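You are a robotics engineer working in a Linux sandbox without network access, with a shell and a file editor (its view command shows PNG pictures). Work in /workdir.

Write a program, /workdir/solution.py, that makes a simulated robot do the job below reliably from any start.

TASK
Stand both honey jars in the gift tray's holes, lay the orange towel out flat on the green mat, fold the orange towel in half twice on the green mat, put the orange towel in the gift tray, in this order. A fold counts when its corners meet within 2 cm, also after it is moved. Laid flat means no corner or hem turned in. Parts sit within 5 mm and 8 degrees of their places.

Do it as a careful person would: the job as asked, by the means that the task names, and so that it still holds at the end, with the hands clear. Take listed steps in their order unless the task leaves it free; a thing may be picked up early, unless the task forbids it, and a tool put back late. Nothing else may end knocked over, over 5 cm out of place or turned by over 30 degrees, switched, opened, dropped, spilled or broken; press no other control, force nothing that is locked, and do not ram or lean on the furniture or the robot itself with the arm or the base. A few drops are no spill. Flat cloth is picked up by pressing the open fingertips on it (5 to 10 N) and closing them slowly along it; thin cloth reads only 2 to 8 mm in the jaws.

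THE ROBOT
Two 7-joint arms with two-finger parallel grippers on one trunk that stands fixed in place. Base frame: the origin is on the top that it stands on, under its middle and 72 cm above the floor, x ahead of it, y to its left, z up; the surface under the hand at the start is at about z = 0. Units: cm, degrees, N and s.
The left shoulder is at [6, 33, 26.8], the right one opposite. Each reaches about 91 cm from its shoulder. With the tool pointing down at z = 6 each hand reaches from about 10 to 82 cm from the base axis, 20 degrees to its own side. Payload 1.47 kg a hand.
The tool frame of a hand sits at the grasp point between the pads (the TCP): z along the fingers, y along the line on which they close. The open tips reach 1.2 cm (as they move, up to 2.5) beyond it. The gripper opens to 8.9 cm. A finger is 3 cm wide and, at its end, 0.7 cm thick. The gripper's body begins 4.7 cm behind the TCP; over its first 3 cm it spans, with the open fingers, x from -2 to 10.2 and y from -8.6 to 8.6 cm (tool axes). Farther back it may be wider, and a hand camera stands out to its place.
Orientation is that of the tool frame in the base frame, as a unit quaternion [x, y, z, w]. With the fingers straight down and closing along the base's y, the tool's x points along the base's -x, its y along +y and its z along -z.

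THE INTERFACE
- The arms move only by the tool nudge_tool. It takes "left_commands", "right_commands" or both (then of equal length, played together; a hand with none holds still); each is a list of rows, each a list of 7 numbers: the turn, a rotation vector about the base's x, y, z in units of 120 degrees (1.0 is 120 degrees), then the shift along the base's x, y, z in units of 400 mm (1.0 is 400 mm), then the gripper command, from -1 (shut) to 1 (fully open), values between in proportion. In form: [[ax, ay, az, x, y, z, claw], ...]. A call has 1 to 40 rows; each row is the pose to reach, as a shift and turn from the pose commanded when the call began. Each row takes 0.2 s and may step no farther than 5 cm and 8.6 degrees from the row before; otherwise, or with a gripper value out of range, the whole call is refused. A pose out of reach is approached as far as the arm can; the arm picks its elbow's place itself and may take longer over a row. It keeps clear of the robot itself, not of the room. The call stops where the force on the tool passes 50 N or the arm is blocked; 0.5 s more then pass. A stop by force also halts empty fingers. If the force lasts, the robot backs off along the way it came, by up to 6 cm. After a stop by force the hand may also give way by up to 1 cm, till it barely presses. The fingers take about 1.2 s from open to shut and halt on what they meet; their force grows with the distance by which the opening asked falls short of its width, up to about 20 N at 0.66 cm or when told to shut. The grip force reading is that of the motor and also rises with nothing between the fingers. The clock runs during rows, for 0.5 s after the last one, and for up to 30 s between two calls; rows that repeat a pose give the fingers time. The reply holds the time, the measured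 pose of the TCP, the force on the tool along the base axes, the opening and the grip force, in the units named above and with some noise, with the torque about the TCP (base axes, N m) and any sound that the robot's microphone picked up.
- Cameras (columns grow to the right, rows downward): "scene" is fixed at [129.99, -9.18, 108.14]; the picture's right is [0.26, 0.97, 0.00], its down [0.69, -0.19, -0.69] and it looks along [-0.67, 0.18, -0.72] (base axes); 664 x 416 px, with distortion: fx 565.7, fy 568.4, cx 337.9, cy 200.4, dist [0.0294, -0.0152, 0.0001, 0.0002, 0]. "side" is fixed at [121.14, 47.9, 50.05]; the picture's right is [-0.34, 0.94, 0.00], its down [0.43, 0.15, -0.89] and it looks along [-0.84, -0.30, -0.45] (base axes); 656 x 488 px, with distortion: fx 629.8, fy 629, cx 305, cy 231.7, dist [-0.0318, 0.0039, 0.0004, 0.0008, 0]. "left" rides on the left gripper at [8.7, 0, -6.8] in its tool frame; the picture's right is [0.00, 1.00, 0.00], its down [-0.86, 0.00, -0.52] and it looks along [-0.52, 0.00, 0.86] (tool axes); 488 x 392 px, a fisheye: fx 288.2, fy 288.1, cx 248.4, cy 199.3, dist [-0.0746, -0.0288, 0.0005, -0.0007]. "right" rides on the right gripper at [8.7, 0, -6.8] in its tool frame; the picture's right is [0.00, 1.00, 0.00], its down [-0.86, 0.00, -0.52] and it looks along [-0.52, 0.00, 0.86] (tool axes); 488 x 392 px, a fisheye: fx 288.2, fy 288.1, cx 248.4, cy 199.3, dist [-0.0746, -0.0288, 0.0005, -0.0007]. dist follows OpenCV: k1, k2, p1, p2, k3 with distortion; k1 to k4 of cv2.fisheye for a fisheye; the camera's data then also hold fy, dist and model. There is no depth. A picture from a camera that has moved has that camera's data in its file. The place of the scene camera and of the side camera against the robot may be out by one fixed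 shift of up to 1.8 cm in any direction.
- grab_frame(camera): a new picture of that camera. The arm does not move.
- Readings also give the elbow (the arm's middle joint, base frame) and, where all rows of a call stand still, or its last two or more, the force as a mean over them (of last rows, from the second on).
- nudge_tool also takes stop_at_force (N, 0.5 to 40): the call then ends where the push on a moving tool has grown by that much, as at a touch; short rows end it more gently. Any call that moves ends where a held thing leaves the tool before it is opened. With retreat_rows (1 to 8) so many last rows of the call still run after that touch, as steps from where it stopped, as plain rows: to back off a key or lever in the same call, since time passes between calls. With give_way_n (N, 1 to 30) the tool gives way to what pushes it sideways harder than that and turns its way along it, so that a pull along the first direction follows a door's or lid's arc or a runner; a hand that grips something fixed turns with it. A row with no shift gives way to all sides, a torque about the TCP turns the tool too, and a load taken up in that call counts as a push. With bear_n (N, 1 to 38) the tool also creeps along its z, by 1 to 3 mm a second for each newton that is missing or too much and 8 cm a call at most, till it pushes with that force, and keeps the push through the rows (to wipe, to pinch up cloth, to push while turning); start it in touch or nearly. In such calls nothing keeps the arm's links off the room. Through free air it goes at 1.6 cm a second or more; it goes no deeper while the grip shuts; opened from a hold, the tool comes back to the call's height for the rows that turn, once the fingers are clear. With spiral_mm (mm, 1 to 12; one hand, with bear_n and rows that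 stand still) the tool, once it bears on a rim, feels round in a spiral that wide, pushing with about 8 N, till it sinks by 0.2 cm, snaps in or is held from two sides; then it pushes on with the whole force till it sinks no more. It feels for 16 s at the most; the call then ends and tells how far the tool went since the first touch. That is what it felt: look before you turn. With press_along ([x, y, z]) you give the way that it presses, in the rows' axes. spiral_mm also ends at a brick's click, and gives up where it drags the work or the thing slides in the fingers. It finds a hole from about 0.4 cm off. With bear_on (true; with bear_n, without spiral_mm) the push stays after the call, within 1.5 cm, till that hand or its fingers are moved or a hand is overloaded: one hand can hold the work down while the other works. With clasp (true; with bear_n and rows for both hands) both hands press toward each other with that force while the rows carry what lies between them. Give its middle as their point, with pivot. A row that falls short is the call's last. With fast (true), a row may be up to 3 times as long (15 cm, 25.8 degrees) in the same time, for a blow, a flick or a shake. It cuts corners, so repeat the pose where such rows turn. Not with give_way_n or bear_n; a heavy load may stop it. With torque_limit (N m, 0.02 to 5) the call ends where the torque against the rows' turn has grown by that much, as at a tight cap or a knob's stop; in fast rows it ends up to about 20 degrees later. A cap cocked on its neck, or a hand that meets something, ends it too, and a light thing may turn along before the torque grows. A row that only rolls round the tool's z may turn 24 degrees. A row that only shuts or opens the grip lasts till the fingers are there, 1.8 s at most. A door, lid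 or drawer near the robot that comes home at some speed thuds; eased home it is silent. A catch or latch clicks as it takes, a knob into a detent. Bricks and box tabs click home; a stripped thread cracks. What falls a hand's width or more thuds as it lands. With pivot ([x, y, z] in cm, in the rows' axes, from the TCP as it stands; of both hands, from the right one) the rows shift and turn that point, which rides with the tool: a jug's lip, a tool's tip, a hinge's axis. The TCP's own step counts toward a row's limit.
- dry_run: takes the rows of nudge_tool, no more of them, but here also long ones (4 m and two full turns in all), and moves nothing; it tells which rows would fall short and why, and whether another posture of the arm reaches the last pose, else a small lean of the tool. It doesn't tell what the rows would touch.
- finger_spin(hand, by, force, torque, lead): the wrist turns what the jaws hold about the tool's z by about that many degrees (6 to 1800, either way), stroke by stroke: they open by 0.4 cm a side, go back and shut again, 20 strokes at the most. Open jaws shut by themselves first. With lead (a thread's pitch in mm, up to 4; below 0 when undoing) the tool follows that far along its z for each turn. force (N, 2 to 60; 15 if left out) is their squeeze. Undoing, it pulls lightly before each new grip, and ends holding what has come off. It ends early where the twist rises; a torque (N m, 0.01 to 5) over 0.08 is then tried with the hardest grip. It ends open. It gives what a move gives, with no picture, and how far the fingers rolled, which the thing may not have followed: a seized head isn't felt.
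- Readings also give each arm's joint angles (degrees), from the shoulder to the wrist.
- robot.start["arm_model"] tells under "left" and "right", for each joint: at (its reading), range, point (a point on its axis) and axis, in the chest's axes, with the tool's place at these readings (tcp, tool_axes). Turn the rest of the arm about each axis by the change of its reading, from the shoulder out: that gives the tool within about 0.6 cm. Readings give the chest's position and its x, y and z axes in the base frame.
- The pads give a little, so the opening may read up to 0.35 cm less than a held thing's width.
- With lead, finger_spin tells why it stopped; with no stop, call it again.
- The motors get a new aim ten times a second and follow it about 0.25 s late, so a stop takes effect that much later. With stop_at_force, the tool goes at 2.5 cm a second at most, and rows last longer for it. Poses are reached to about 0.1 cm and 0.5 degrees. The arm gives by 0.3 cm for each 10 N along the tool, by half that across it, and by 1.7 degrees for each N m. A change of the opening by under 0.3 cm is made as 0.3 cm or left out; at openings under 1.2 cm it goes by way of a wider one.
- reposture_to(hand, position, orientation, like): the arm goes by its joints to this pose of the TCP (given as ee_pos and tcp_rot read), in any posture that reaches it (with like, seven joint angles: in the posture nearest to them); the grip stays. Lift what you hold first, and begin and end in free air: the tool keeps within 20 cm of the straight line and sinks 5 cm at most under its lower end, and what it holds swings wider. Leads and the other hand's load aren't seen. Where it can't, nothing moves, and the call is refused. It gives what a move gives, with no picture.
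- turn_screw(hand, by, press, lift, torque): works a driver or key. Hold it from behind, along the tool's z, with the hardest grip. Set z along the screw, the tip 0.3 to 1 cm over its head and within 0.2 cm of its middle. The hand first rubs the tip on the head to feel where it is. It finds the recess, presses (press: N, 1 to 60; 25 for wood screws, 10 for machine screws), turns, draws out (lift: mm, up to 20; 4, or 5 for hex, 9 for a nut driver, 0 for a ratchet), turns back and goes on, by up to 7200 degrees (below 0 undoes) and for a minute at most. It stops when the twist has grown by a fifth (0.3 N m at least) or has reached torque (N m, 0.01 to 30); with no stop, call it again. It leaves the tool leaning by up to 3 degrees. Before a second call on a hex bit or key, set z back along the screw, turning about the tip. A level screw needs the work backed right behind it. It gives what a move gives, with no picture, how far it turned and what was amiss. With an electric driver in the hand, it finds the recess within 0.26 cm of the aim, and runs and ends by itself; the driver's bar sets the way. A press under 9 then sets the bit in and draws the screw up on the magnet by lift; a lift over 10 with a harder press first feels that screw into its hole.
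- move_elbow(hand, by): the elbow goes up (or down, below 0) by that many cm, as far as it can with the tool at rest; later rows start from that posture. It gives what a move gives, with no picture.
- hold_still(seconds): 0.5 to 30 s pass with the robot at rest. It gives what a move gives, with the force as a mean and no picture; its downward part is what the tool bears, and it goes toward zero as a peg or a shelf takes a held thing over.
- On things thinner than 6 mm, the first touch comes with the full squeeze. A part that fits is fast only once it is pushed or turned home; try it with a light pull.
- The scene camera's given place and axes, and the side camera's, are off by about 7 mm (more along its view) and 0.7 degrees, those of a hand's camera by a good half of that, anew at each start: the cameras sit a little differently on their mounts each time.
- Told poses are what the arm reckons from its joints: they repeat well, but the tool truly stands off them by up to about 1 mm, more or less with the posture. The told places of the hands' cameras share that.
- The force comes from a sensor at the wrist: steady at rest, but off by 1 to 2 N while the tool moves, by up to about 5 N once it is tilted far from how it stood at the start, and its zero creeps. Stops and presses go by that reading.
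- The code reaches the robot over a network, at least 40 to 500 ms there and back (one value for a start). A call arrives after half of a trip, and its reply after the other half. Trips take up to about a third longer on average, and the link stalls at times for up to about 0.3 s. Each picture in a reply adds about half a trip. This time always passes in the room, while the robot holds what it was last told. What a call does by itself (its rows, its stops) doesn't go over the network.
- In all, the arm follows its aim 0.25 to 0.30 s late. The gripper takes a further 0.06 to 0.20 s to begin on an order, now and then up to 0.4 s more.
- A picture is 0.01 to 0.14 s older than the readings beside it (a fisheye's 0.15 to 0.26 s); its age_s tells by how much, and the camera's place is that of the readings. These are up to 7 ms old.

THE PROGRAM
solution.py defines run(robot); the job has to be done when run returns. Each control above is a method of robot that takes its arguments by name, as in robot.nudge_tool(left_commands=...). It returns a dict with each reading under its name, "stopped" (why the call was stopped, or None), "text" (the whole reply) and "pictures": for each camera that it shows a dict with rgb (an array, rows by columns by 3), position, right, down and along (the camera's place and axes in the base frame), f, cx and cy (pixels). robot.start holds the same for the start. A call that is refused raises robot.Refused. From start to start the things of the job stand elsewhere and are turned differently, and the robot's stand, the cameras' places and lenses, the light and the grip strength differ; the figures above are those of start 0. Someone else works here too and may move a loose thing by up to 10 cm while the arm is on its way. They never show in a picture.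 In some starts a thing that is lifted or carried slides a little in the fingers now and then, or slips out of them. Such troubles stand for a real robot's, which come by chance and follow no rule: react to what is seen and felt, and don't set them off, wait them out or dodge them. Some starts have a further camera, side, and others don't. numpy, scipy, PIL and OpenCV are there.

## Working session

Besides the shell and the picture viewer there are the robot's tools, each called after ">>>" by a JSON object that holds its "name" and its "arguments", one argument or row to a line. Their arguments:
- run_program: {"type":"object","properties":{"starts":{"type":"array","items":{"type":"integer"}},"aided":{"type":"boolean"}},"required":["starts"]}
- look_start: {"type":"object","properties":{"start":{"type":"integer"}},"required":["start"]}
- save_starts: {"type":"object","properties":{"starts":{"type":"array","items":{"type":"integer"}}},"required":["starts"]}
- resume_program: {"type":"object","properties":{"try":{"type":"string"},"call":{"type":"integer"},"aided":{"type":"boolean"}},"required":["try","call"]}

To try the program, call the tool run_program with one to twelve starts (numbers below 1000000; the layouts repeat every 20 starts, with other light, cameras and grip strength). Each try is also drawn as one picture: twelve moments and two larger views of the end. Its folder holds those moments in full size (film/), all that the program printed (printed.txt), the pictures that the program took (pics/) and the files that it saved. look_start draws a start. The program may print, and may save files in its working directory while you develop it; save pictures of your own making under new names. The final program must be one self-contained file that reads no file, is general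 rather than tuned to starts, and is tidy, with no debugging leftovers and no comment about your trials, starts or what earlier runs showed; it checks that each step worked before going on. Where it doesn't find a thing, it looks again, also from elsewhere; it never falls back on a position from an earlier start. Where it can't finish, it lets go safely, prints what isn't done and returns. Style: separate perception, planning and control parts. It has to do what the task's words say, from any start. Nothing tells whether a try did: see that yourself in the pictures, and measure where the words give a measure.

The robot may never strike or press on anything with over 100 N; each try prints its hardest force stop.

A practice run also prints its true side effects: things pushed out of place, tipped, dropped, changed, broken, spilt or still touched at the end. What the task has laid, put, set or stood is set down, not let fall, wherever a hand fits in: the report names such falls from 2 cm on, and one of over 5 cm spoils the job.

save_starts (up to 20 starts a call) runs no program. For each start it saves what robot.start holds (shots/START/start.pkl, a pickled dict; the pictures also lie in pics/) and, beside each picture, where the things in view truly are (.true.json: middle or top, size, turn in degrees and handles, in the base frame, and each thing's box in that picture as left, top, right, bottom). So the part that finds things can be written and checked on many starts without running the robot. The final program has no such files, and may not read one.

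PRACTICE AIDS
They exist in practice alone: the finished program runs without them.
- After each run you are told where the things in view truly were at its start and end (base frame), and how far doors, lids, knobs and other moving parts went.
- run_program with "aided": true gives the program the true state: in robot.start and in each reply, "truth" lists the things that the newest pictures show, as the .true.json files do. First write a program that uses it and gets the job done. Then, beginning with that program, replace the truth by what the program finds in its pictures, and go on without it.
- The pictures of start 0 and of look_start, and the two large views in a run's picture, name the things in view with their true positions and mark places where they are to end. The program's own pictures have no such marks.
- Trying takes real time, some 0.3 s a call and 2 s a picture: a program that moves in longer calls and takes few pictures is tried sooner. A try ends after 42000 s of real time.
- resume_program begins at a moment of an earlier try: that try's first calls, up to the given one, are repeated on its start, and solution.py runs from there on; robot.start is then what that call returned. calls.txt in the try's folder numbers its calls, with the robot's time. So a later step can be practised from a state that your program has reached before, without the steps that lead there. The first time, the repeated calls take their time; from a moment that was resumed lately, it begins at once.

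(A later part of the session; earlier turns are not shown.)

View /workdir/dev/all0.png

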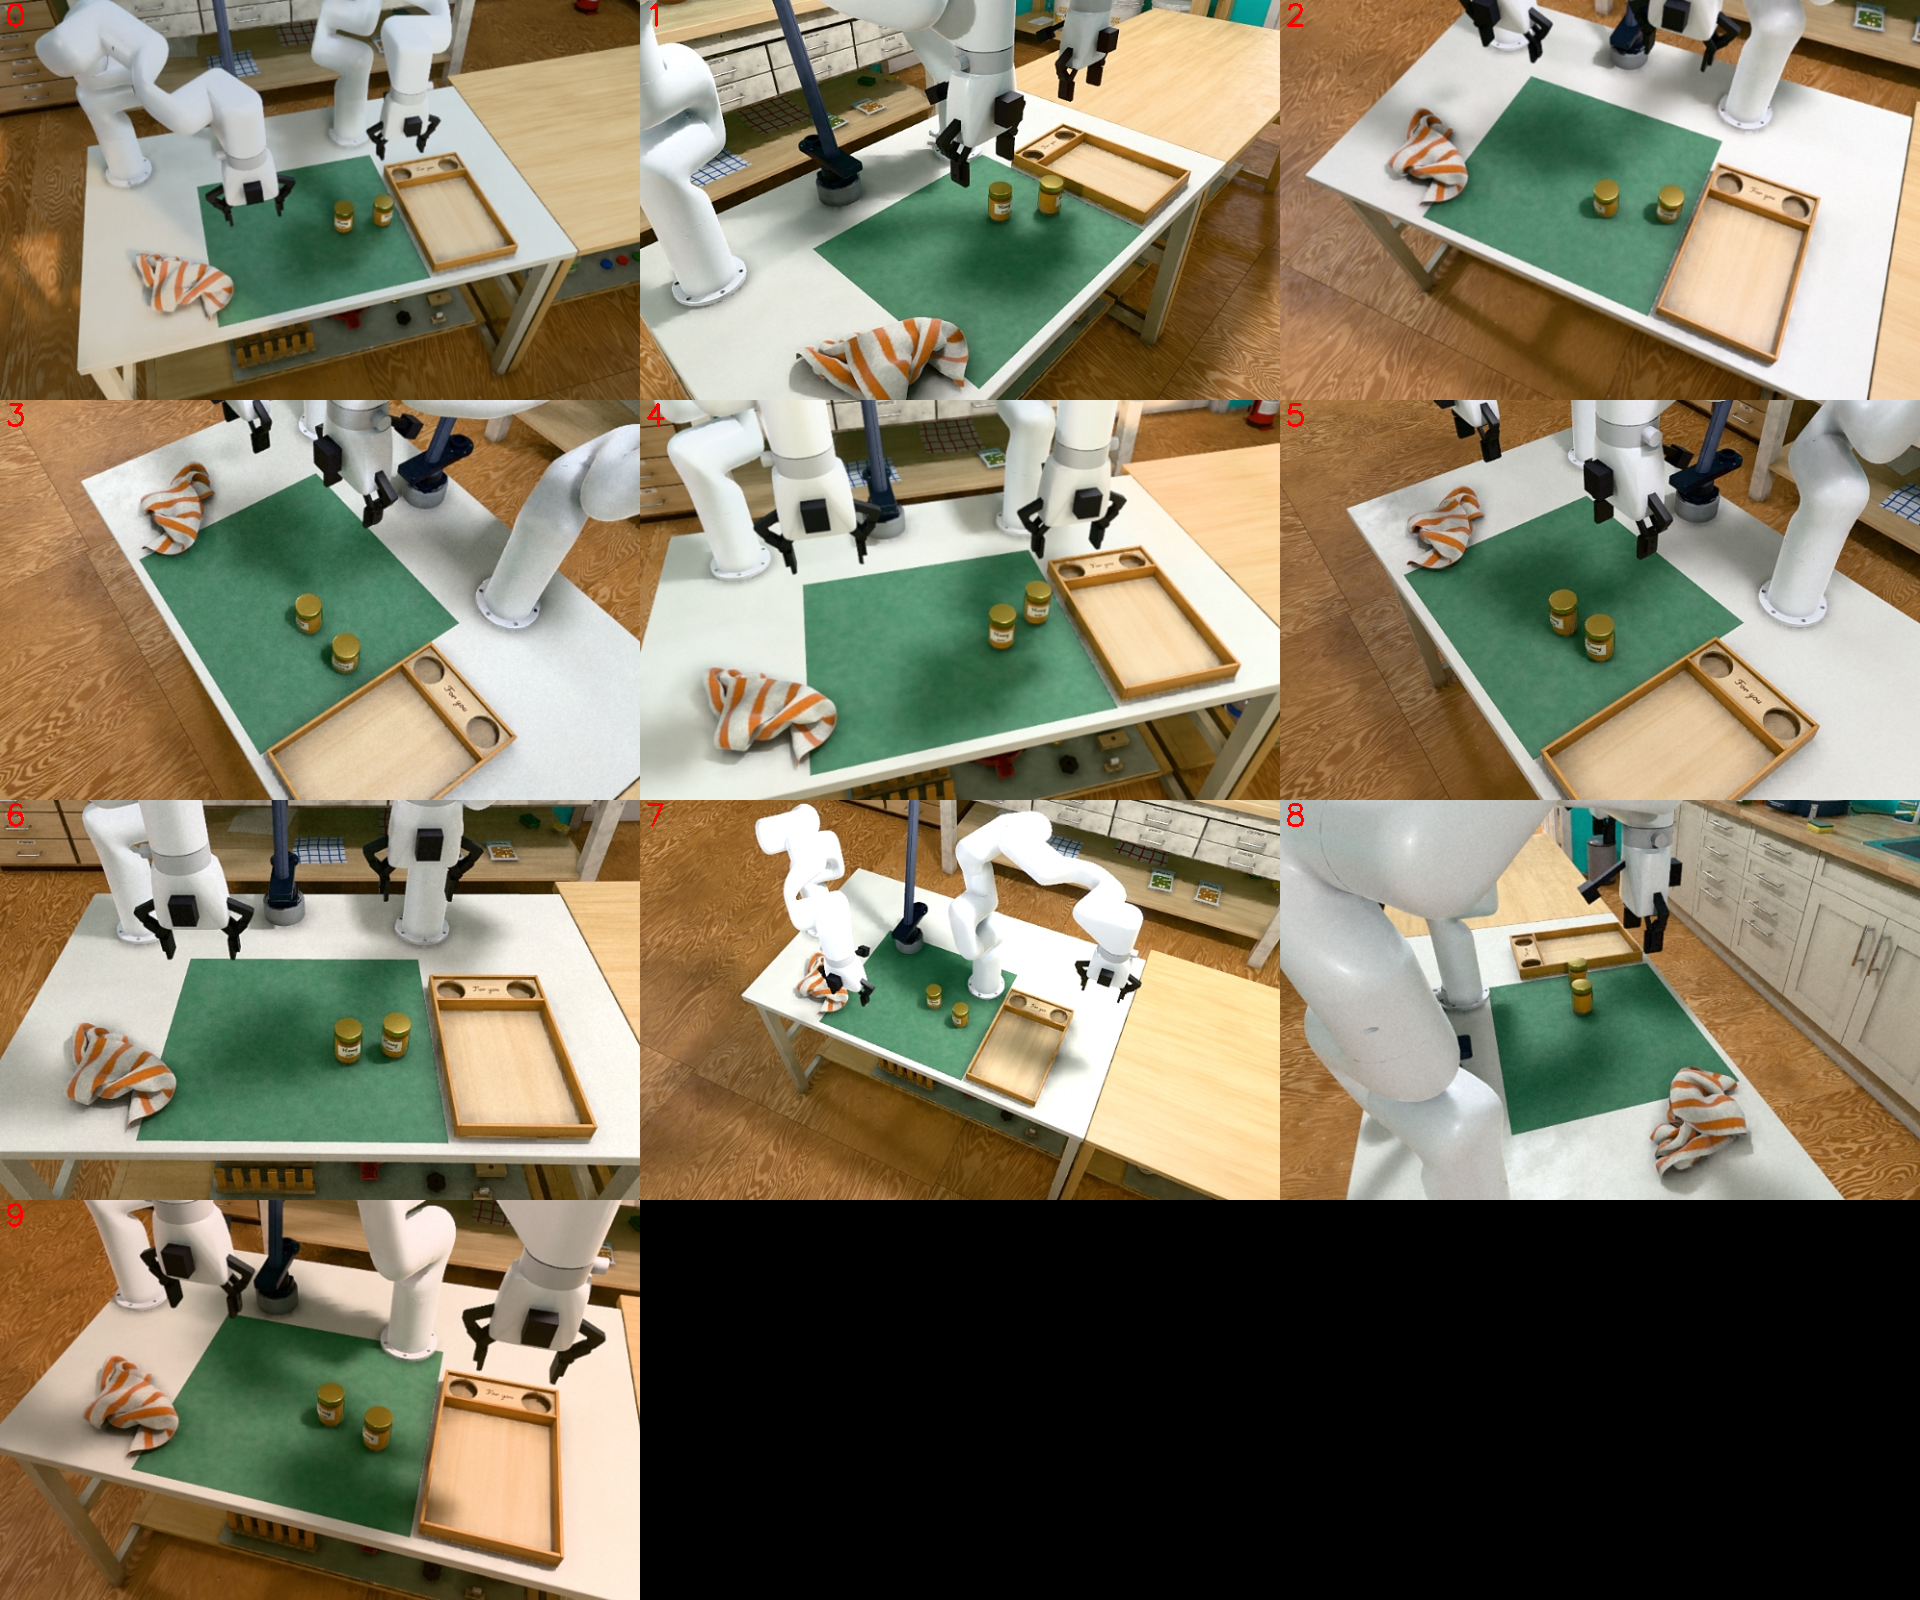

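View /workdir/dev/all1.png

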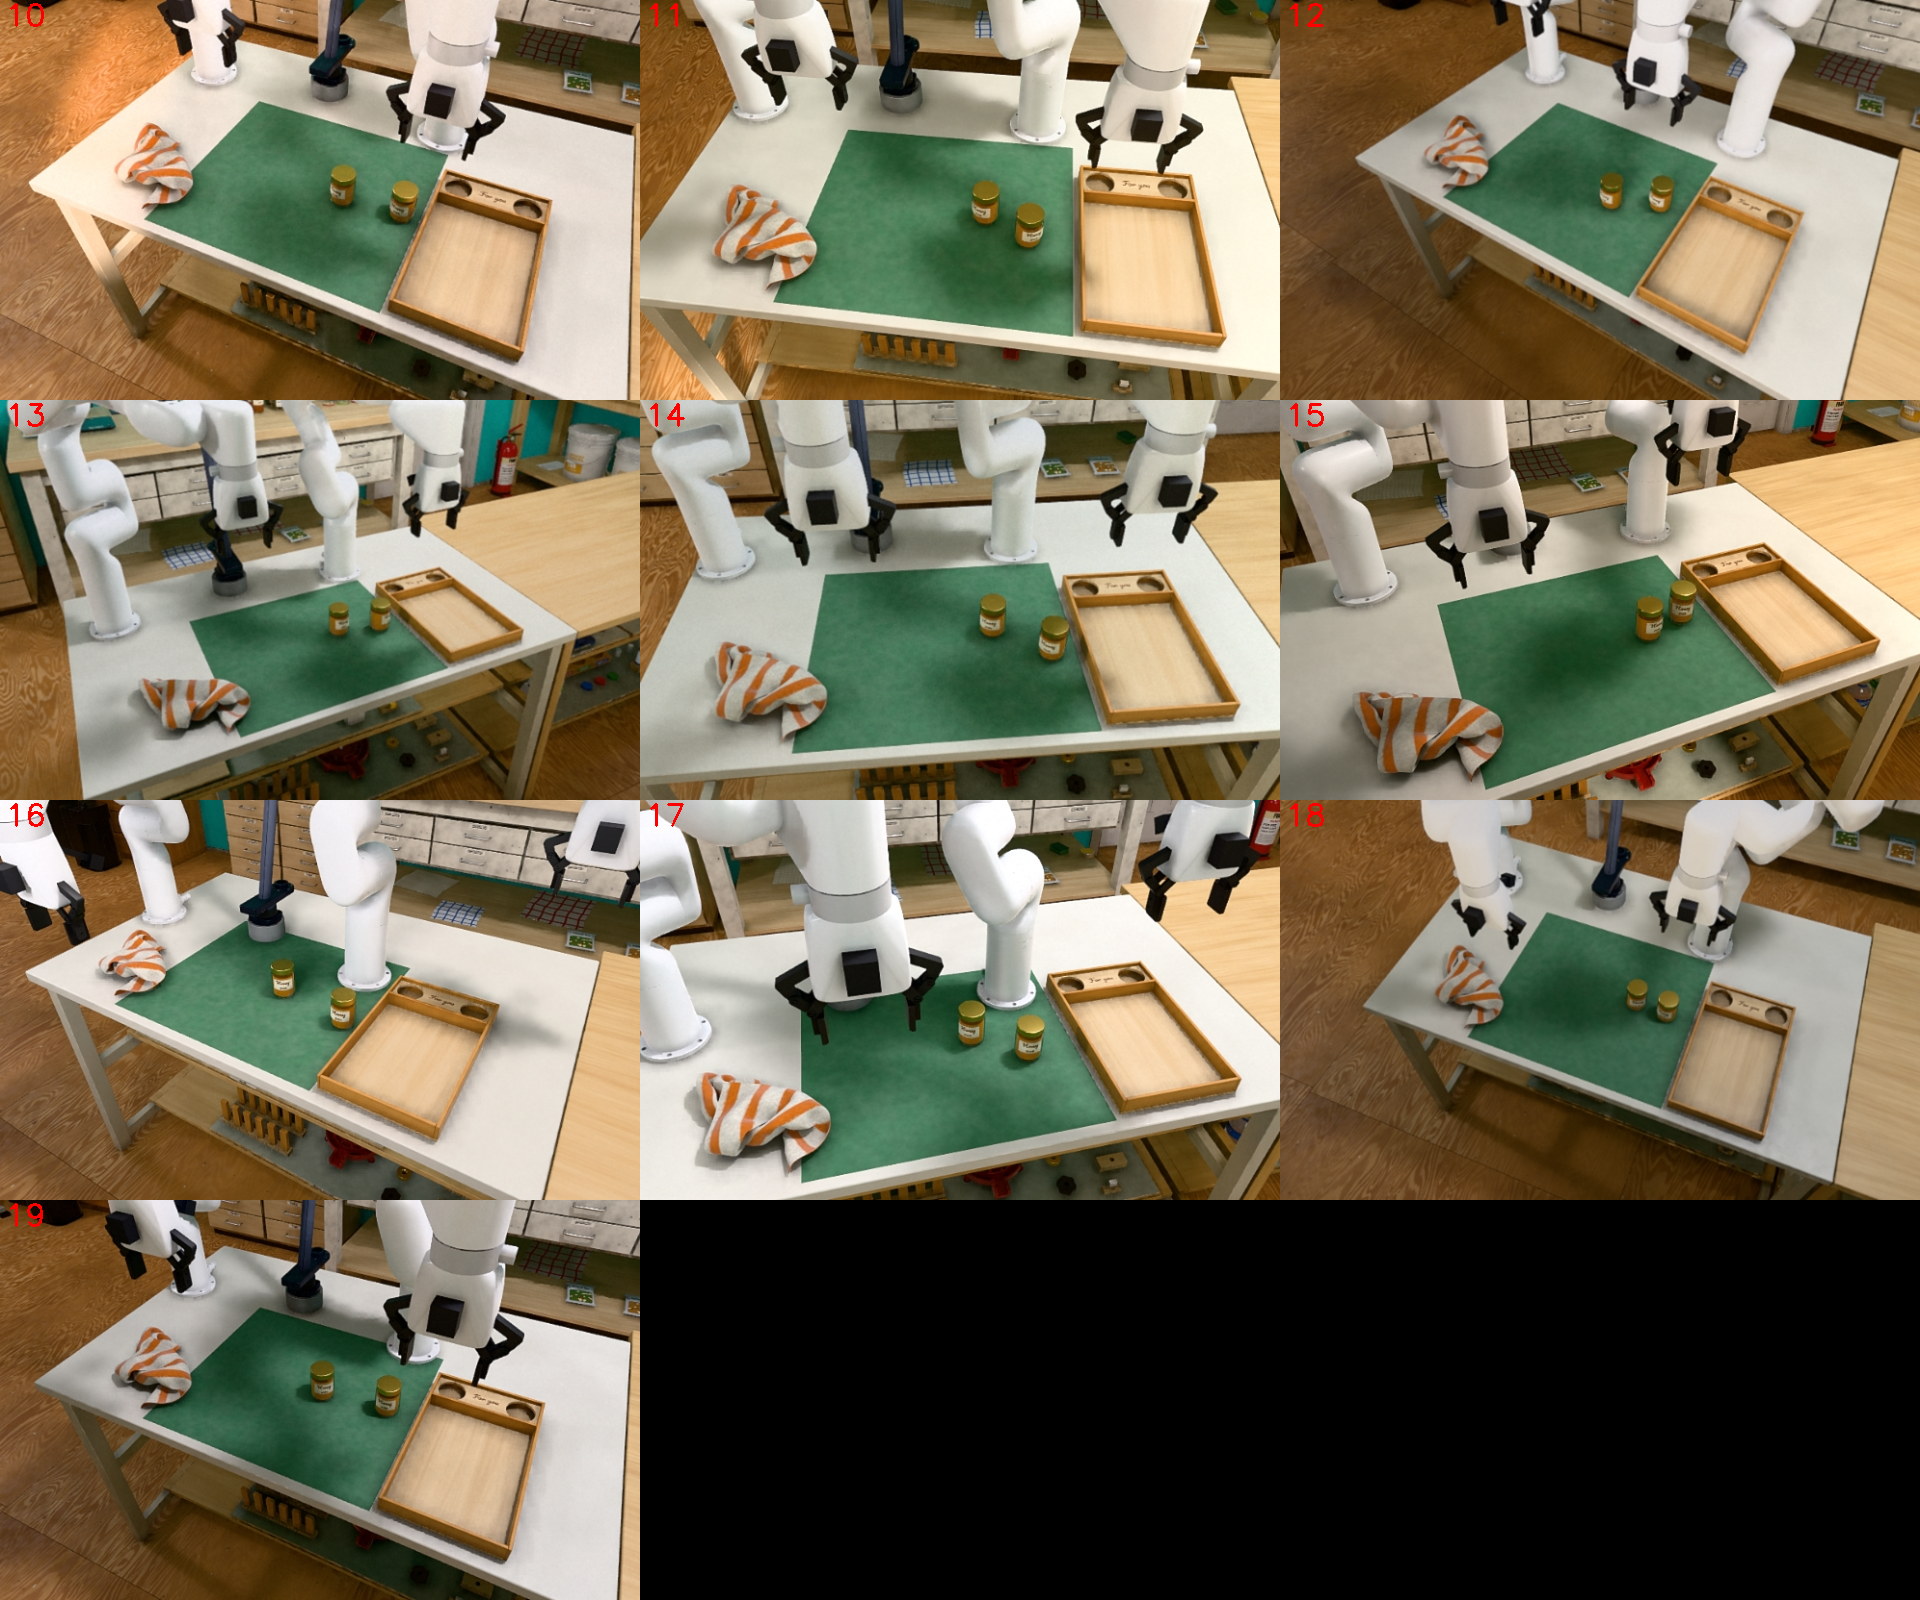

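```bash
cd /workdir && cat > dev/base0.py <<'E'
import time, pickle, os
import numpy as np, cv2
from scipy.spatial.transform import Rotation as Rot, Slerp
DOWN = Rot.from_quat([0,1,0,0])
def tool(yaw=0., tilt=0., roll=0.):
    # yaw about base z; tilt>0: fingers lean toward the hand's forward side
    return Rot.from_euler('z',yaw,degrees=True)*Rot.from_euler('y',-tilt,degrees=True)*Rot.from_euler('x',roll,degrees=True)*DOWN
class Bot:
    def __init__(s, robot):
        s.r=robot; s.last=dict(robot.start); s.n=0
        s.open={h:float(robot.start[h+'_grip_width']) for h in ('left','right')}
        for h in s.open:
            if s.open[h]<1.5: s.open[h]=0.
    def pos(s,h): return np.array(s.last[h+'_ee_pos'],float)
    def rot(s,h): return Rot.from_quat(s.last[h+'_tcp_rot'])
    def take(s,r):
        s.last.update(r); return r
    def rows(s,h,poses):
        p0,r0=s.pos(h),s.rot(h)
        return [[*map(float,(r*r0.inv()).as_rotvec(degrees=True)/120),*map(float,(np.array(p)-p0)/40),float(np.clip(w/8.9*2-1,-1,1))] for p,r,w in poses]
    def play(s,paths,**kw):
        n=max(len(v) for v in paths.values())
        for i in range(0,n,40):
            a={h+'_commands':s.rows(h,(v+[v[-1]]*n)[i:min(n,i+40)]) for h,v in paths.items()}
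            r=s.take(s.r.nudge_tool(**a,**kw))
            for h,v in paths.items(): s.open[h]=(v+[v[-1]]*n)[min(n,i+40)-1][2]
            if r['stopped']: print('STOP',r['stopped']); break
        return r
    def move(s,goals,step=4.,turn=7.5,n=1,**kw):
        G={}
        for h,g in goals.items():
            g=list(g)+[None]*3
            p=s.pos(h) if g[0] is None else np.array(g[0],float)
            r=s.rot(h) if g[1] is None else g[1]
            w=s.open[h] if g[2] is None else g[2]
            G[h]=(p,r,w)
            n=max(n,int(np.ceil(np.linalg.norm(p-s.pos(h))/step)),int(np.ceil(np.degrees((r*s.rot(h).inv()).magnitude())/turn)))
        paths={}
        for h,(p,r,w) in G.items():
            p0,r0,w0=s.pos(h),s.rot(h),s.open[h]; rv=(r*r0.inv()).as_rotvec()
            paths[h]=[(p0+(p-p0)*t,Rot.from_rotvec(rv*t)*r0,w0+(w-w0)*t) for t in np.arange(1,n+1)/n]
        return s.play(paths,**kw)
    def shot(s,c):
        return s.take(s.r.grab_frame(camera=c))['pictures'][c]
    def towel(s,cam='scene'):
        s.shot(cam)
        return [t for t in s.things() if 'towel' in t['name']][0]
    def things(s):
        t=s.last['truth']
        return t['things'] if isinstance(t,dict) else t
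    def st(s,tag=''):
        L=s.last
        print(tag,'t',L['time'],*[f"| {h[0]} {L[h+'_ee_pos']} F{L[h+'_wrist_force']} w{L[h+'_grip_width']} g{L[h+'_grip_force']}" for h in ('left','right')])
E
cat > dev/e1.py <<'E'
def run(robot):
    b=Bot(robot)
    print(os.getcwd(), os.listdir('.'))
    print(robot.start['truth'])
    t0=time.time()
    r=b.move({'right':([50,-22,28],tool(0,-31)),'left':([45,40,28],tool(0,-31))})
    print(time.time()-t0, r.keys(), r['pictures'].keys()); print(r['text']); print(r.get('truth'))
    b.shot('right'); b.shot('left'); print(time.time()-t0)
    print(b.last['text'])
    r=b.move({'right':([61.4-2,-16.7-1,8],tool(0),4)})
    b.shot('right')
    r=b.move({'right':([61.4-2,-16.7-1,0],tool(0),4)},stop_at_force=3)
    print(r['text'])
    r=b.move({'right':(None,None,0)},n=10,bear_n=6)
    print(r['text']); b.shot('right')
    p=b.pos('right')
    r=b.move({'right':(p+[0,0,10],None,0)}); b.st(); b.shot('right')
    r=b.move({'right':([45,0,50],None,0)}); b.st(); print(time.time()-t0)
    robot.hold_still(seconds=2)
    print(b.towel()); b.shot('side'); b.shot('right')
    print(time.time()-t0)
E
cat dev/base0.py dev/e1.py > solution.py
```

```text
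(no output)
```

>>> {"name": "run_program", "arguments": {
  "starts": [0],
  "aided": true
}}

```text
start 0: the program ran to its end; ended at 23 s after 15 calls; force stops 0; side effects: gift towel is still touched; picture: runs/002_start0/film.png
truly, at the start (base frame, cm): little honey jar middle [42.1, 20.3, 3.8], turned 66.0 degrees; little honey jar middle [42.7, 30.6, 3.8], turned 115.0 degrees; orange towel middle [49.5, -22.0, 2.1], its own corners [[38.7, -31.2, 0.6], [40.2, -22.8, 0.1], [61.4, -16.7, 0.7], [45.2, -26.2, 5.6]], 20% lying open; green mat top [40.0, 10.5, 0.0], turned 90.0 degrees; gift tray top [47.5, 48.0, 0.5], turned 90.0 degrees; gift tray middle [44.0, 48.0, 1.8], turned 90.0 degrees
truly, at the end (base frame, cm): little honey jar middle [42.1, 20.3, 3.8], turned 66.0 degrees; little honey jar middle [42.7, 30.6, 3.8], turned 115.0 degrees; orange towel middle [41.8, 0.5, 25.4], its own corners [[40.8, 5.8, 0.7], [38.3, -5.8, 12.0], [46.9, -0.1, 48.8], [44.1, 5.2, 22.5]], 12% lying open; green mat top [40.0, 10.5, 0.0], turned 90.0 degrees; gift tray top [47.5, 48.0, 0.5], turned 90.0 degrees; gift tray middle [44.0, 48.0, 1.8], turned 90.0 degrees
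66960906982
taken
STOP stopped in row 3 (right hand): the force on the tool changed by as much as was asked; the commanded pose now lies on the row's line, as far along as the tool got
time: 8.9
left_ee_pos: [44.98, 40.02, 28.04]
left_tcp_rot: [-0.001, 0.964, 0.001, -0.267]
left_wrist_force: [-0.1, -0.1, 0.0]
left_torque: [0.01, -0.01, 0.01]
left_grip_width: 8.89
left_grip_force: 0.0
left_joint angles: [113.5, -25.8, -107.1, 93.7, -19.8, 109.8, -169.8]
left_elbow: [16.2, 44.0, 52.51]
right_ee_pos: [59.43, -17.71, 2.58]
right_tcp_rot: [-0.001, 1.0, 0.002, 0.002]
right_wrist_force: [0.2, -0.2, 1.7]
right_torque: [0.04, -0.05, -0.02]
right_grip_width: 4.05
right_grip_force: 0.0
right_joint angles: [-4.2, 34.7, 21.9, 107.6, -18.6, 40.9, -151.9]
right_elbow: [26.81, -32.6, 48.11]
right joints allow a turn about the tool's z of: [360.0, -50.0]
chest position: [0.0, 0.02, 26.8]
chest axes: [[1.0, 0.0, 0.0], [0.0, 1.0, 0.0], [0.0, 0.0, 1.0]]
stopped in row 3 (right hand): the force on the tool changed by as much as was asked; the commanded pose now lies on the row's line, as far along as the tool got
time: 12.4
left_ee_pos: [44.98, 40.01, 28.04]
left_tcp_rot: [-0.001, 0.964, 0.001, -0.267]
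left_wrist_force: [-0.1, -0.2, -0.1]
left_mean force: [-0.15, -0.15, 0.0]
left_torque: [0.02, 0.0, 0.0]
left_grip_width: 8.89
left_grip_force: 0.1
left_joint angles: [113.5, -25.8, -107.1, 93.7, -19.8, 109.8, -169.8]
left_elbow: [16.2, 44.0, 52.51]
right_ee_pos: [59.46, -17.64, 2.64]
right_tcp_rot: [-0.003, 1.0, 0.0, 0.002]
right_wrist_force: [0.1, 1.1, 5.1]
right_mean force: [-0.24, 0.94, 5.9]
right_torque: [0.05, -0.03, -0.01]
right_grip_width: 0.29
right_grip_force: 13.8
right_joint angles: [-4.0, 34.7, 21.9, 107.4, -18.8, 41.2, -151.7]
right_elbow: [26.79, -32.51, 48.09]
right joints allow a turn about the tool's z of: [360.0, -50.0]
chest position: [0.0, 0.02, 26.8]
chest axes: [[1.0, 0.0, 0.0001], [0.0, 1.0, 0.0], [-0.0001, 0.0, 1.0]]
 t 14.4 | l [44.99, 40.01, 28.04] F[-0.1, -0.2, 0.0] w8.89 g0.1 | r [59.37, -17.71, 12.31] F[-0.2, 0.2, -0.1] w0.29 g13.7
 t 18.2 | l [44.99, 40.0, 28.05] F[-0.1, -0.2, 0.1] w8.89 g0.0 | r [44.99, -0.11, 50.02] F[-0.2, -0.1, -0.2] w0.29 g12.9
47.4113392829895
{'name': 'orange towel', 'centre': [41.8, 0.4, 25.4], 'corners': [[42.3, -7.3, 11.1], [49.7, 2.5, 7.4], [43.5, 6.1, 2.5], [32.7, 0.0, 20.9]], 'top_z': 49.3, 'own_corners': [[41.0, 5.5, 0.7], [38.1, -5.9, 12.0], [46.9, -0.1, 48.8], [44.1, 5.0, 22.5]], 'lies_open': 0.11}
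63.21989583969116
```

```bash
cd /workdir; ls -R runs/002_start0 | head -60; head -c 3500 runs/002_start0/printed.txt; cat runs/002_start0/calls.txt | cut -c1-200
```

```text
runs/002_start0:
calls.txt
film
film.png
pics
printed.txt
solution.py

runs/002_start0/film:
00_0s.png
01_0s.png
02_5s.png
03_5s.png
04_12s.png
05_12s.png
06_18s.png
07_18s.png
08_21s.png
09_21s.png
10_23s.png
11_23s.png

runs/002_start0/pics:
000_left.json
000_left.png
000_right.json
000_right.png
000_scene.json
000_scene.png
000_side.json
000_side.png
002_right.json
002_right.png
003_left.json
003_left.png
005_right.json
005_right.png
010_right.json
010_right.png
012_right.json
012_right.png
016_scene.json
016_scene.png
017_side.json
017_side.png
018_right.json
018_right.png
/workdir/runs/002_start0 ['.link', 'solution.py', 'printed.txt', 'pics']
[{'name': 'little honey jar', 'centre': [42.1, 20.3, 3.8], 'size': [5.2, 5.2, 7.6], 'yaw': 66.0, 'tilt': 0, 'foot_top_z': [0.0, 7.6]}, {'name': 'little honey jar', 'centre': [42.7, 30.6, 3.8], 'size': [5.2, 5.2, 7.6], 'yaw': 115.0, 'tilt': 0, 'foot_top_z': [0.0, 7.6]}, {'name': 'orange towel', 'centre': [49.5, -22.0, 2.1], 'corners': [[42.9, -31.1, 3.9], [61.4, -16.7, 0.7], [53.9, -10.2, 2.0], [38.7, -31.2, 0.6]], 'top_z': 5.6, 'own_corners': [[38.7, -31.2, 0.6], [40.2, -22.8, 0.1], [61.4, -16.7, 0.7], [45.2, -26.2, 5.6]], 'lies_open': 0.2}, {'name': 'green mat', 'top': [40.0, 10.5, 0.0], 'size': [51.0, 46.0], 'yaw': 90.0}, {'name': 'gift tray', 'top': [47.5, 48.0, 0.5], 'size': [20.4, 27.5], 'yaw': 90.0}, {'name': 'gift tray', 'centre': [44.0, 48.0, 1.8], 'size': [22.0, 36.0, 3.6], 'yaw': 90.0, 'tilt': 0, 'foot_top_z': [0.0, 3.6]}]
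1.4154658317565918 dict_keys(['stopped', 'text', 'time', 'left_ee_pos', 'left_tcp_rot', 'left_wrist_force', 'left_torque', 'left_grip_width', 'left_grip_force', 'left_joint angles', 'left_elbow', 'right_ee_pos', 'right_tcp_rot', 'right_wrist_force', 'right_torque', 'right_grip_width', 'right_grip_force', 'right_joint angles', 'right_elbow', "left joints allow a turn about the tool's z of", "right joints allow a turn about the tool's z of", 'chest position', 'chest axes', 'truth', 'pictures']) dict_keys([])
time: 1.9
left_ee_pos: [45.03, 40.01, 28.04]
left_tcp_rot: [0.0, 0.964, 0.001, -0.267]
left_wrist_force: [0.0, -0.4, 0.1]
left_torque: [0.04, 0.0, -0.01]
left_grip_width: 8.89
left_grip_force: 0.1
left_joint angles: [113.7, -25.8, -107.2, 93.6, -19.8, 109.9, -169.8]
left_elbow: [16.32, 44.0, 52.49]
right_ee_pos: [49.98, -22.0, 27.98]
right_tcp_rot: [0.001, 0.964, 0.001, -0.265]
right_wrist_force: [-0.3, -0.3, -0.3]
right_torque: [0.03, -0.02, -0.02]
right_grip_width: 8.89
right_grip_force: 0.1
right_joint angles: [-9.5, 24.2, 26.8, 78.7, -1.5, 108.9, -162.0]
right_elbow: [22.42, -33.38, 51.59]
left joints allow a turn about the tool's z of: [50.0, -360.0]
right joints allow a turn about the tool's z of: [350.0, -60.0]
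chest position: [0.01, 0.02, 26.8]
chest axes: [[1.0, -0.0002, 0.0], [0.0002, 1.0, 0.0], [0.0, 0.0, 1.0]]
[{'name': 'little honey jar', 'centre': [42.1, 20.3, 3.8], 'size': [5.2, 5.2, 7.6], 'yaw': 66.0, 'tilt': 0, 'foot_top_z': [0.0, 7.6]}, {'name': 'little honey jar', 'centre': [42.7, 30.6, 3.8], 'size': [5.2, 5.2, 7.6], 'yaw': 115.0, 'tilt': 0, 'foot_top_z': [0.0, 7.6]}, {'name': 'orange towel', 'centre': [49.5, -22.0, 2.1], 'corners': [[42.9, -31.1, 3.9], [61.4, -16.7, 0.7], [53.9, -10.2, 2.0], [38.7, -31.2, 0.6]], 'top_z': 5.6, 'own_corners': [[38.7, -31.2, 0.6], [40.2, -22.8, 0.1], [61.4, -16.7, 0.7], [45.2, -26.2, 5.6]], 'lies_open': 0.2}, {'name': 'green mat', 'top': [40.0, 10.5, 0.0], 'size': [51.0, 46.0], 'yaw': 90.0}, {'name': 'gift tray', 'top': [47.5, 48.0, 0.5], 'size': [20.4, 27.5], 'yaw': 90.0}, {'name': 'gift tray', 'centre': [44.0, 48.0, 1.8], 'size': [22.0, 36.0, 3.6], 'yaw': 90.0, 'tilt': 0, 'foot_top_z': [0.0, 3.6]}]
3.5156466960906982
taken
STOP stopped in row 3 (right hand): the force on the tool changed by as much as was asked; the commanded pose now lies on the row's line, as far along as the tool got
time: 8.9
left_ee_pos: [44.98, 40.02, 28.04]
left_tcp_rot: [-0.001, 0.964, 0.001, -0.267]
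left_wrist_force: [-0.1, -0.1, 0.0]
left_torque: [0.01, -0.01, 0.01]
left_grip_width: 8.89
left_grip_force: 01 1.9 s nudge_tool
2 2.2 s grab_frame
3 2.8 s grab_frame
4 5.0 s nudge_tool
5 5.3 s grab_frame
6 8.9 s nudge_tool
7 12.4 s nudge_tool
8 12.8 s grab_frame
9 14.4 s nudge_tool
10 14.8 s grab_frame
11 18.2 s nudge_tool
12 21.1 s hold_still
13 21.4 s grab_frame
14 21.9 s grab_frame
15 22.4 s grab_frame
```

View /workdir/runs/002_start0/film.png

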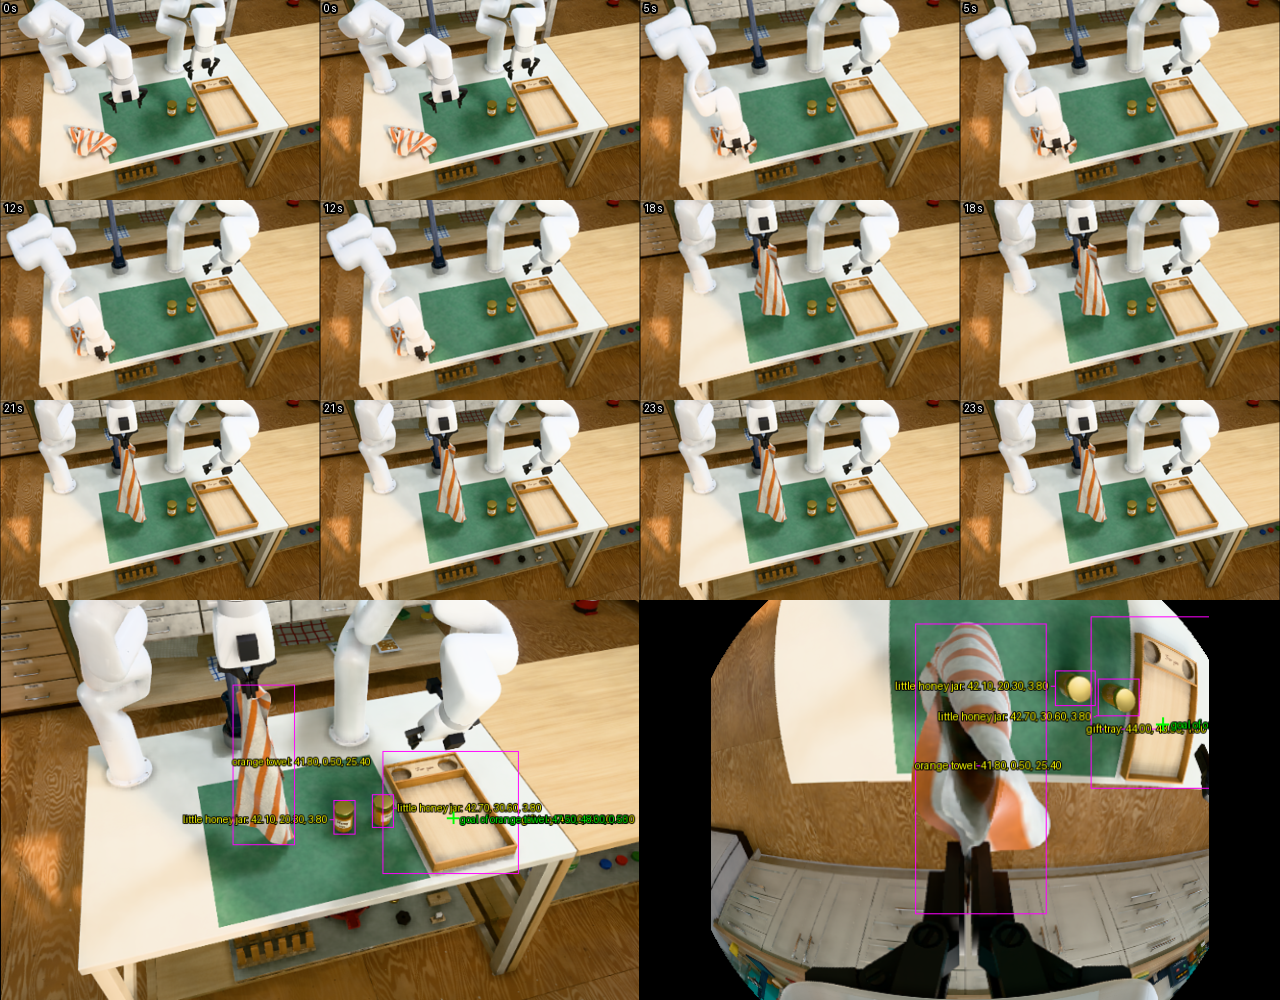

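```bash
cd /workdir && cat > dev/mont.py <<'E'
import sys,cv2,numpy as np,glob,os
def mont(files,out,cols=3,w=640,label=True):
    ims=[]
    for f in files:
        im=cv2.imread(f) if isinstance(f,str) else f
        im=cv2.resize(im,(w,int(im.shape[0]*w/im.shape[1])),interpolation=cv2.INTER_CUBIC if w>im.shape[1] else cv2.INTER_AREA)
        if label and isinstance(f,str): cv2.putText(im,os.path.basename(f)[:-4],(4,16),0,.55,(0,0,255),2)
        ims.append(im)
    rows=[]
    for i in range(0,len(ims),cols):
        r=ims[i:i+cols]; H=max(x.shape[0] for x in r)
        r=[cv2.copyMakeBorder(x,0,H-x.shape[0],0,0,0) for x in r]
        r+= [np.zeros((H,w,3),np.uint8)]*(cols-len(r))
        rows.append(np.hstack(r))
    cv2.imwrite(out,np.vstack(rows))
if __name__=='__main__':
    mont(sys.argv[4:],sys.argv[1],int(sys.argv[2]),int(sys.argv[3]))
E
P=runs/002_start0/pics; python3 dev/mont.py dev/m.png 2 700 $P/002_right.png $P/003_left.png $P/005_right.png $P/010_right.png $P/012_right.png $P/017_side.png
```

```text
(no output)
```

View /workdir/dev/m.png

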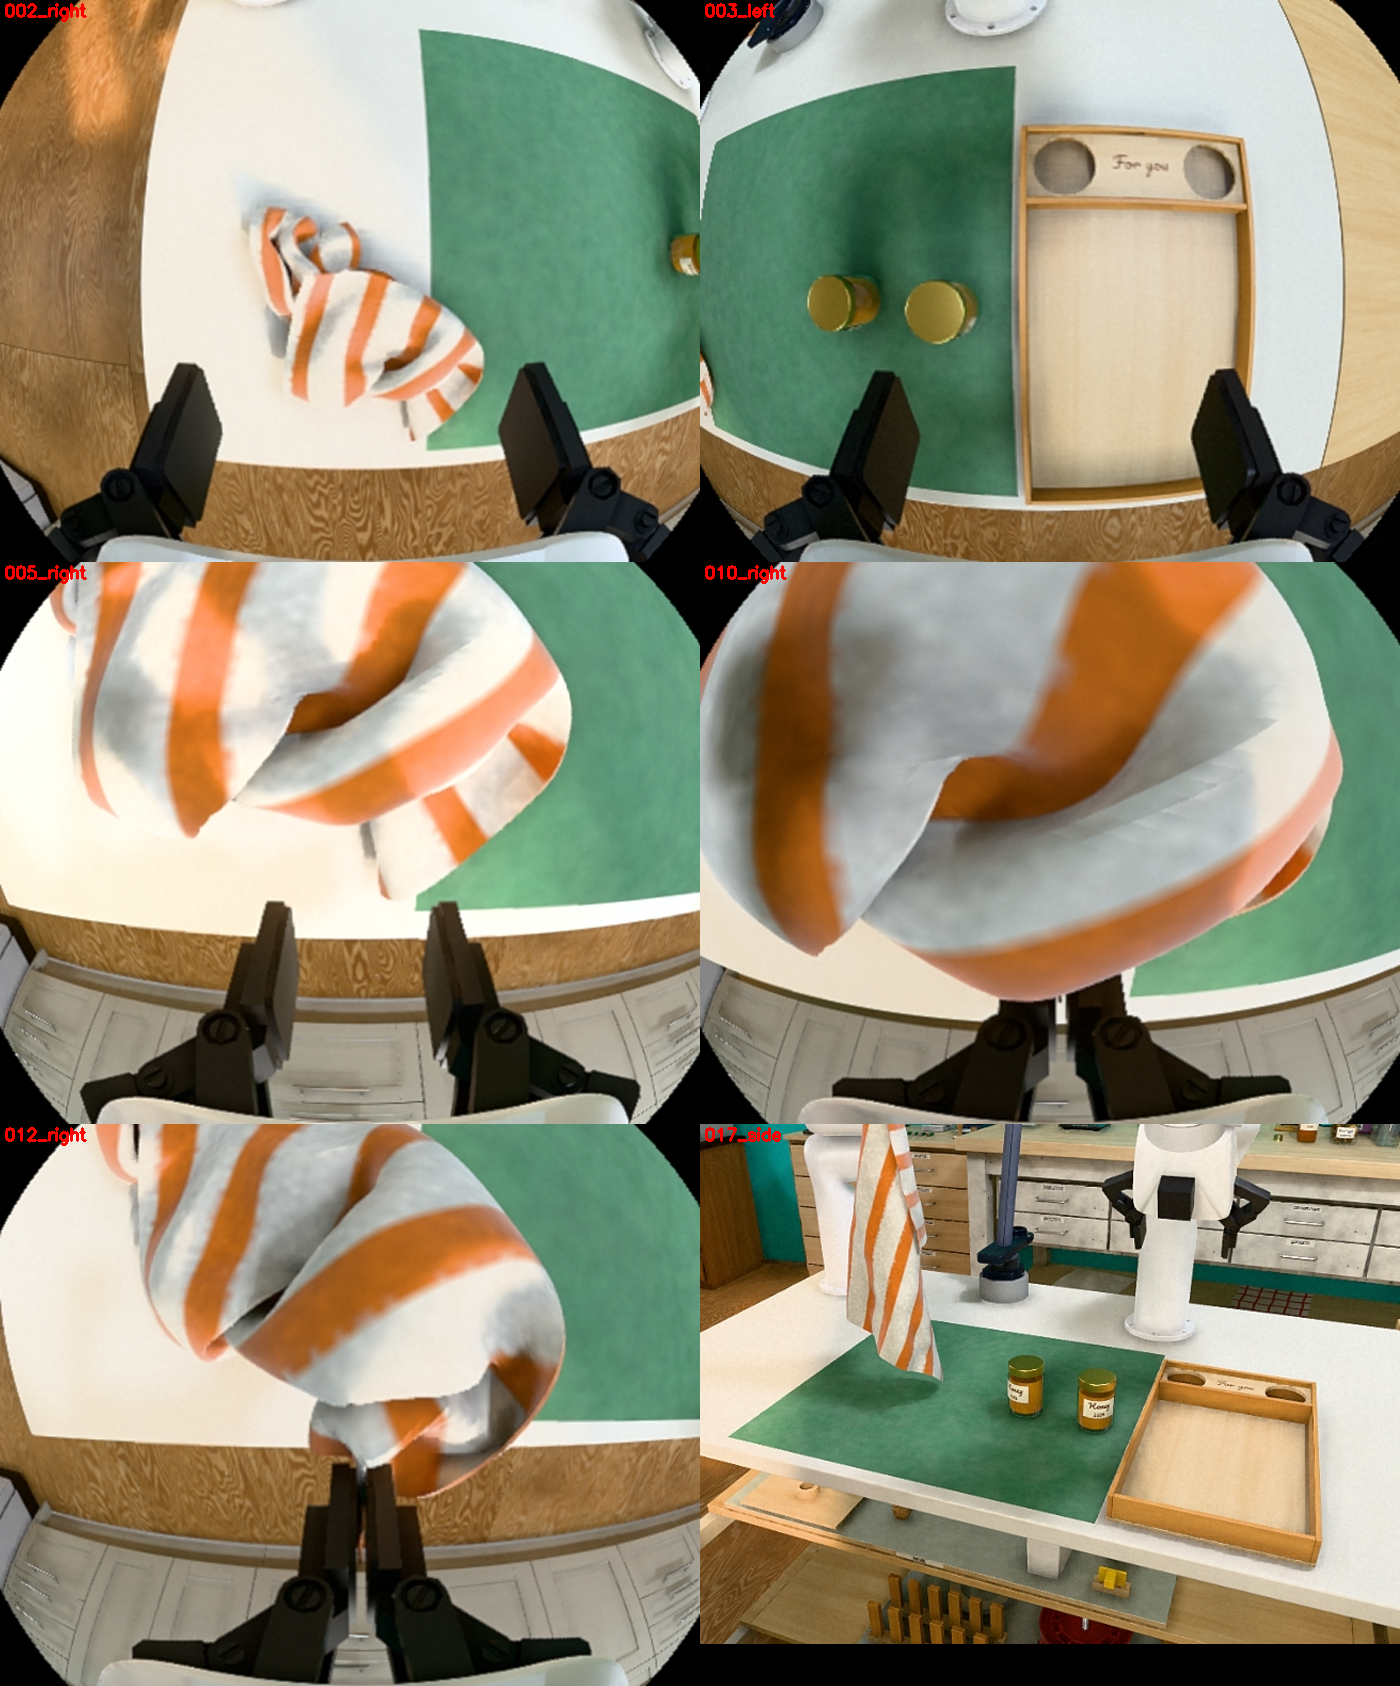

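```bash
cd /workdir && cat > dev/cam.py <<'E'
import json,cv2,numpy as np
def load(path):
    d=json.load(open(path[:-4]+'.json'))
    for k in ('position','right','down','along','dist'): d[k]=np.array(d[k],float)
    d['rgb']=cv2.imread(path)[:,:,::-1].copy()
    return d
def project(p,P):
    P=np.asarray(P,float); d=P-p['position']
    x,y,z=d@p['right'],d@p['down'],d@p['along']; k=p['dist']
    if p['model']=='fisheye':
        r=np.hypot(x,y)+1e-9; t=np.arctan2(r,z); t2=t*t
        s=t*(1+t2*(k[0]+t2*(k[1]+t2*(k[2]+t2*k[3]))))/r; u,v=x*s,y*s
        bad=t>1.15
    else:
        bad=z<1; z=np.maximum(z,1); x,y=x/z,y/z; r2=x*x+y*y; s=1+r2*(k[0]+r2*(k[1]+r2*k[4]))
        u=x*s+2*k[2]*x*y+k[3]*(r2+2*x*x); v=y*s+k[2]*(r2+2*y*y)+2*k[3]*x*y; bad=bad|(r2>1.2)
    uv=np.stack([p['cx']+p['f']*u,p['cy']+p['fy']*v],-1); uv[bad]=-1e4
    return uv
def top(p,x0,x1,y0,y1,z=0,res=.1):
    X,Y=np.meshgrid(np.arange(x0,x1,res),np.arange(y0,y1,res),indexing='ij')
    uv=project(p,np.stack([X,Y,X*0+z],-1)).astype(np.float32)
    return cv2.remap(p['rgb'],uv[...,0],uv[...,1],cv2.INTER_CUBIC)
E
python3 - <<'E'
import sys; sys.path.insert(0,'dev')
from cam import *
ims=[]
for z in (2.0,2.5,3.0):
  row=[]
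  for f in ('runs/002_start0/pics/003_left.png','runs/002_start0/pics/000_left.png'):
    p=load(f); im=top(p,24,38,35,61,z,.04)[:,:,::-1].copy()
    for x in range(24,38,2): cv2.line(im,(0,int((x-24)/.04)),(15,int((x-24)/.04)),(255,0,0)); cv2.putText(im,str(x),(16,int((x-24)/.04)+4),0,.4,(255,0,0))
    for y in range(36,61,2): cv2.line(im,(int((y-35)/.04),0),(int((y-35)/.04),15),(255,0,0)); cv2.putText(im,str(y),(int((y-35)/.04)-8,26),0,.4,(255,0,0))
    row.append(im)
  ims.append(np.hstack(row))
cv2.imwrite('dev/m.png',np.vstack(ims))
E
```

```text
(no output)
```

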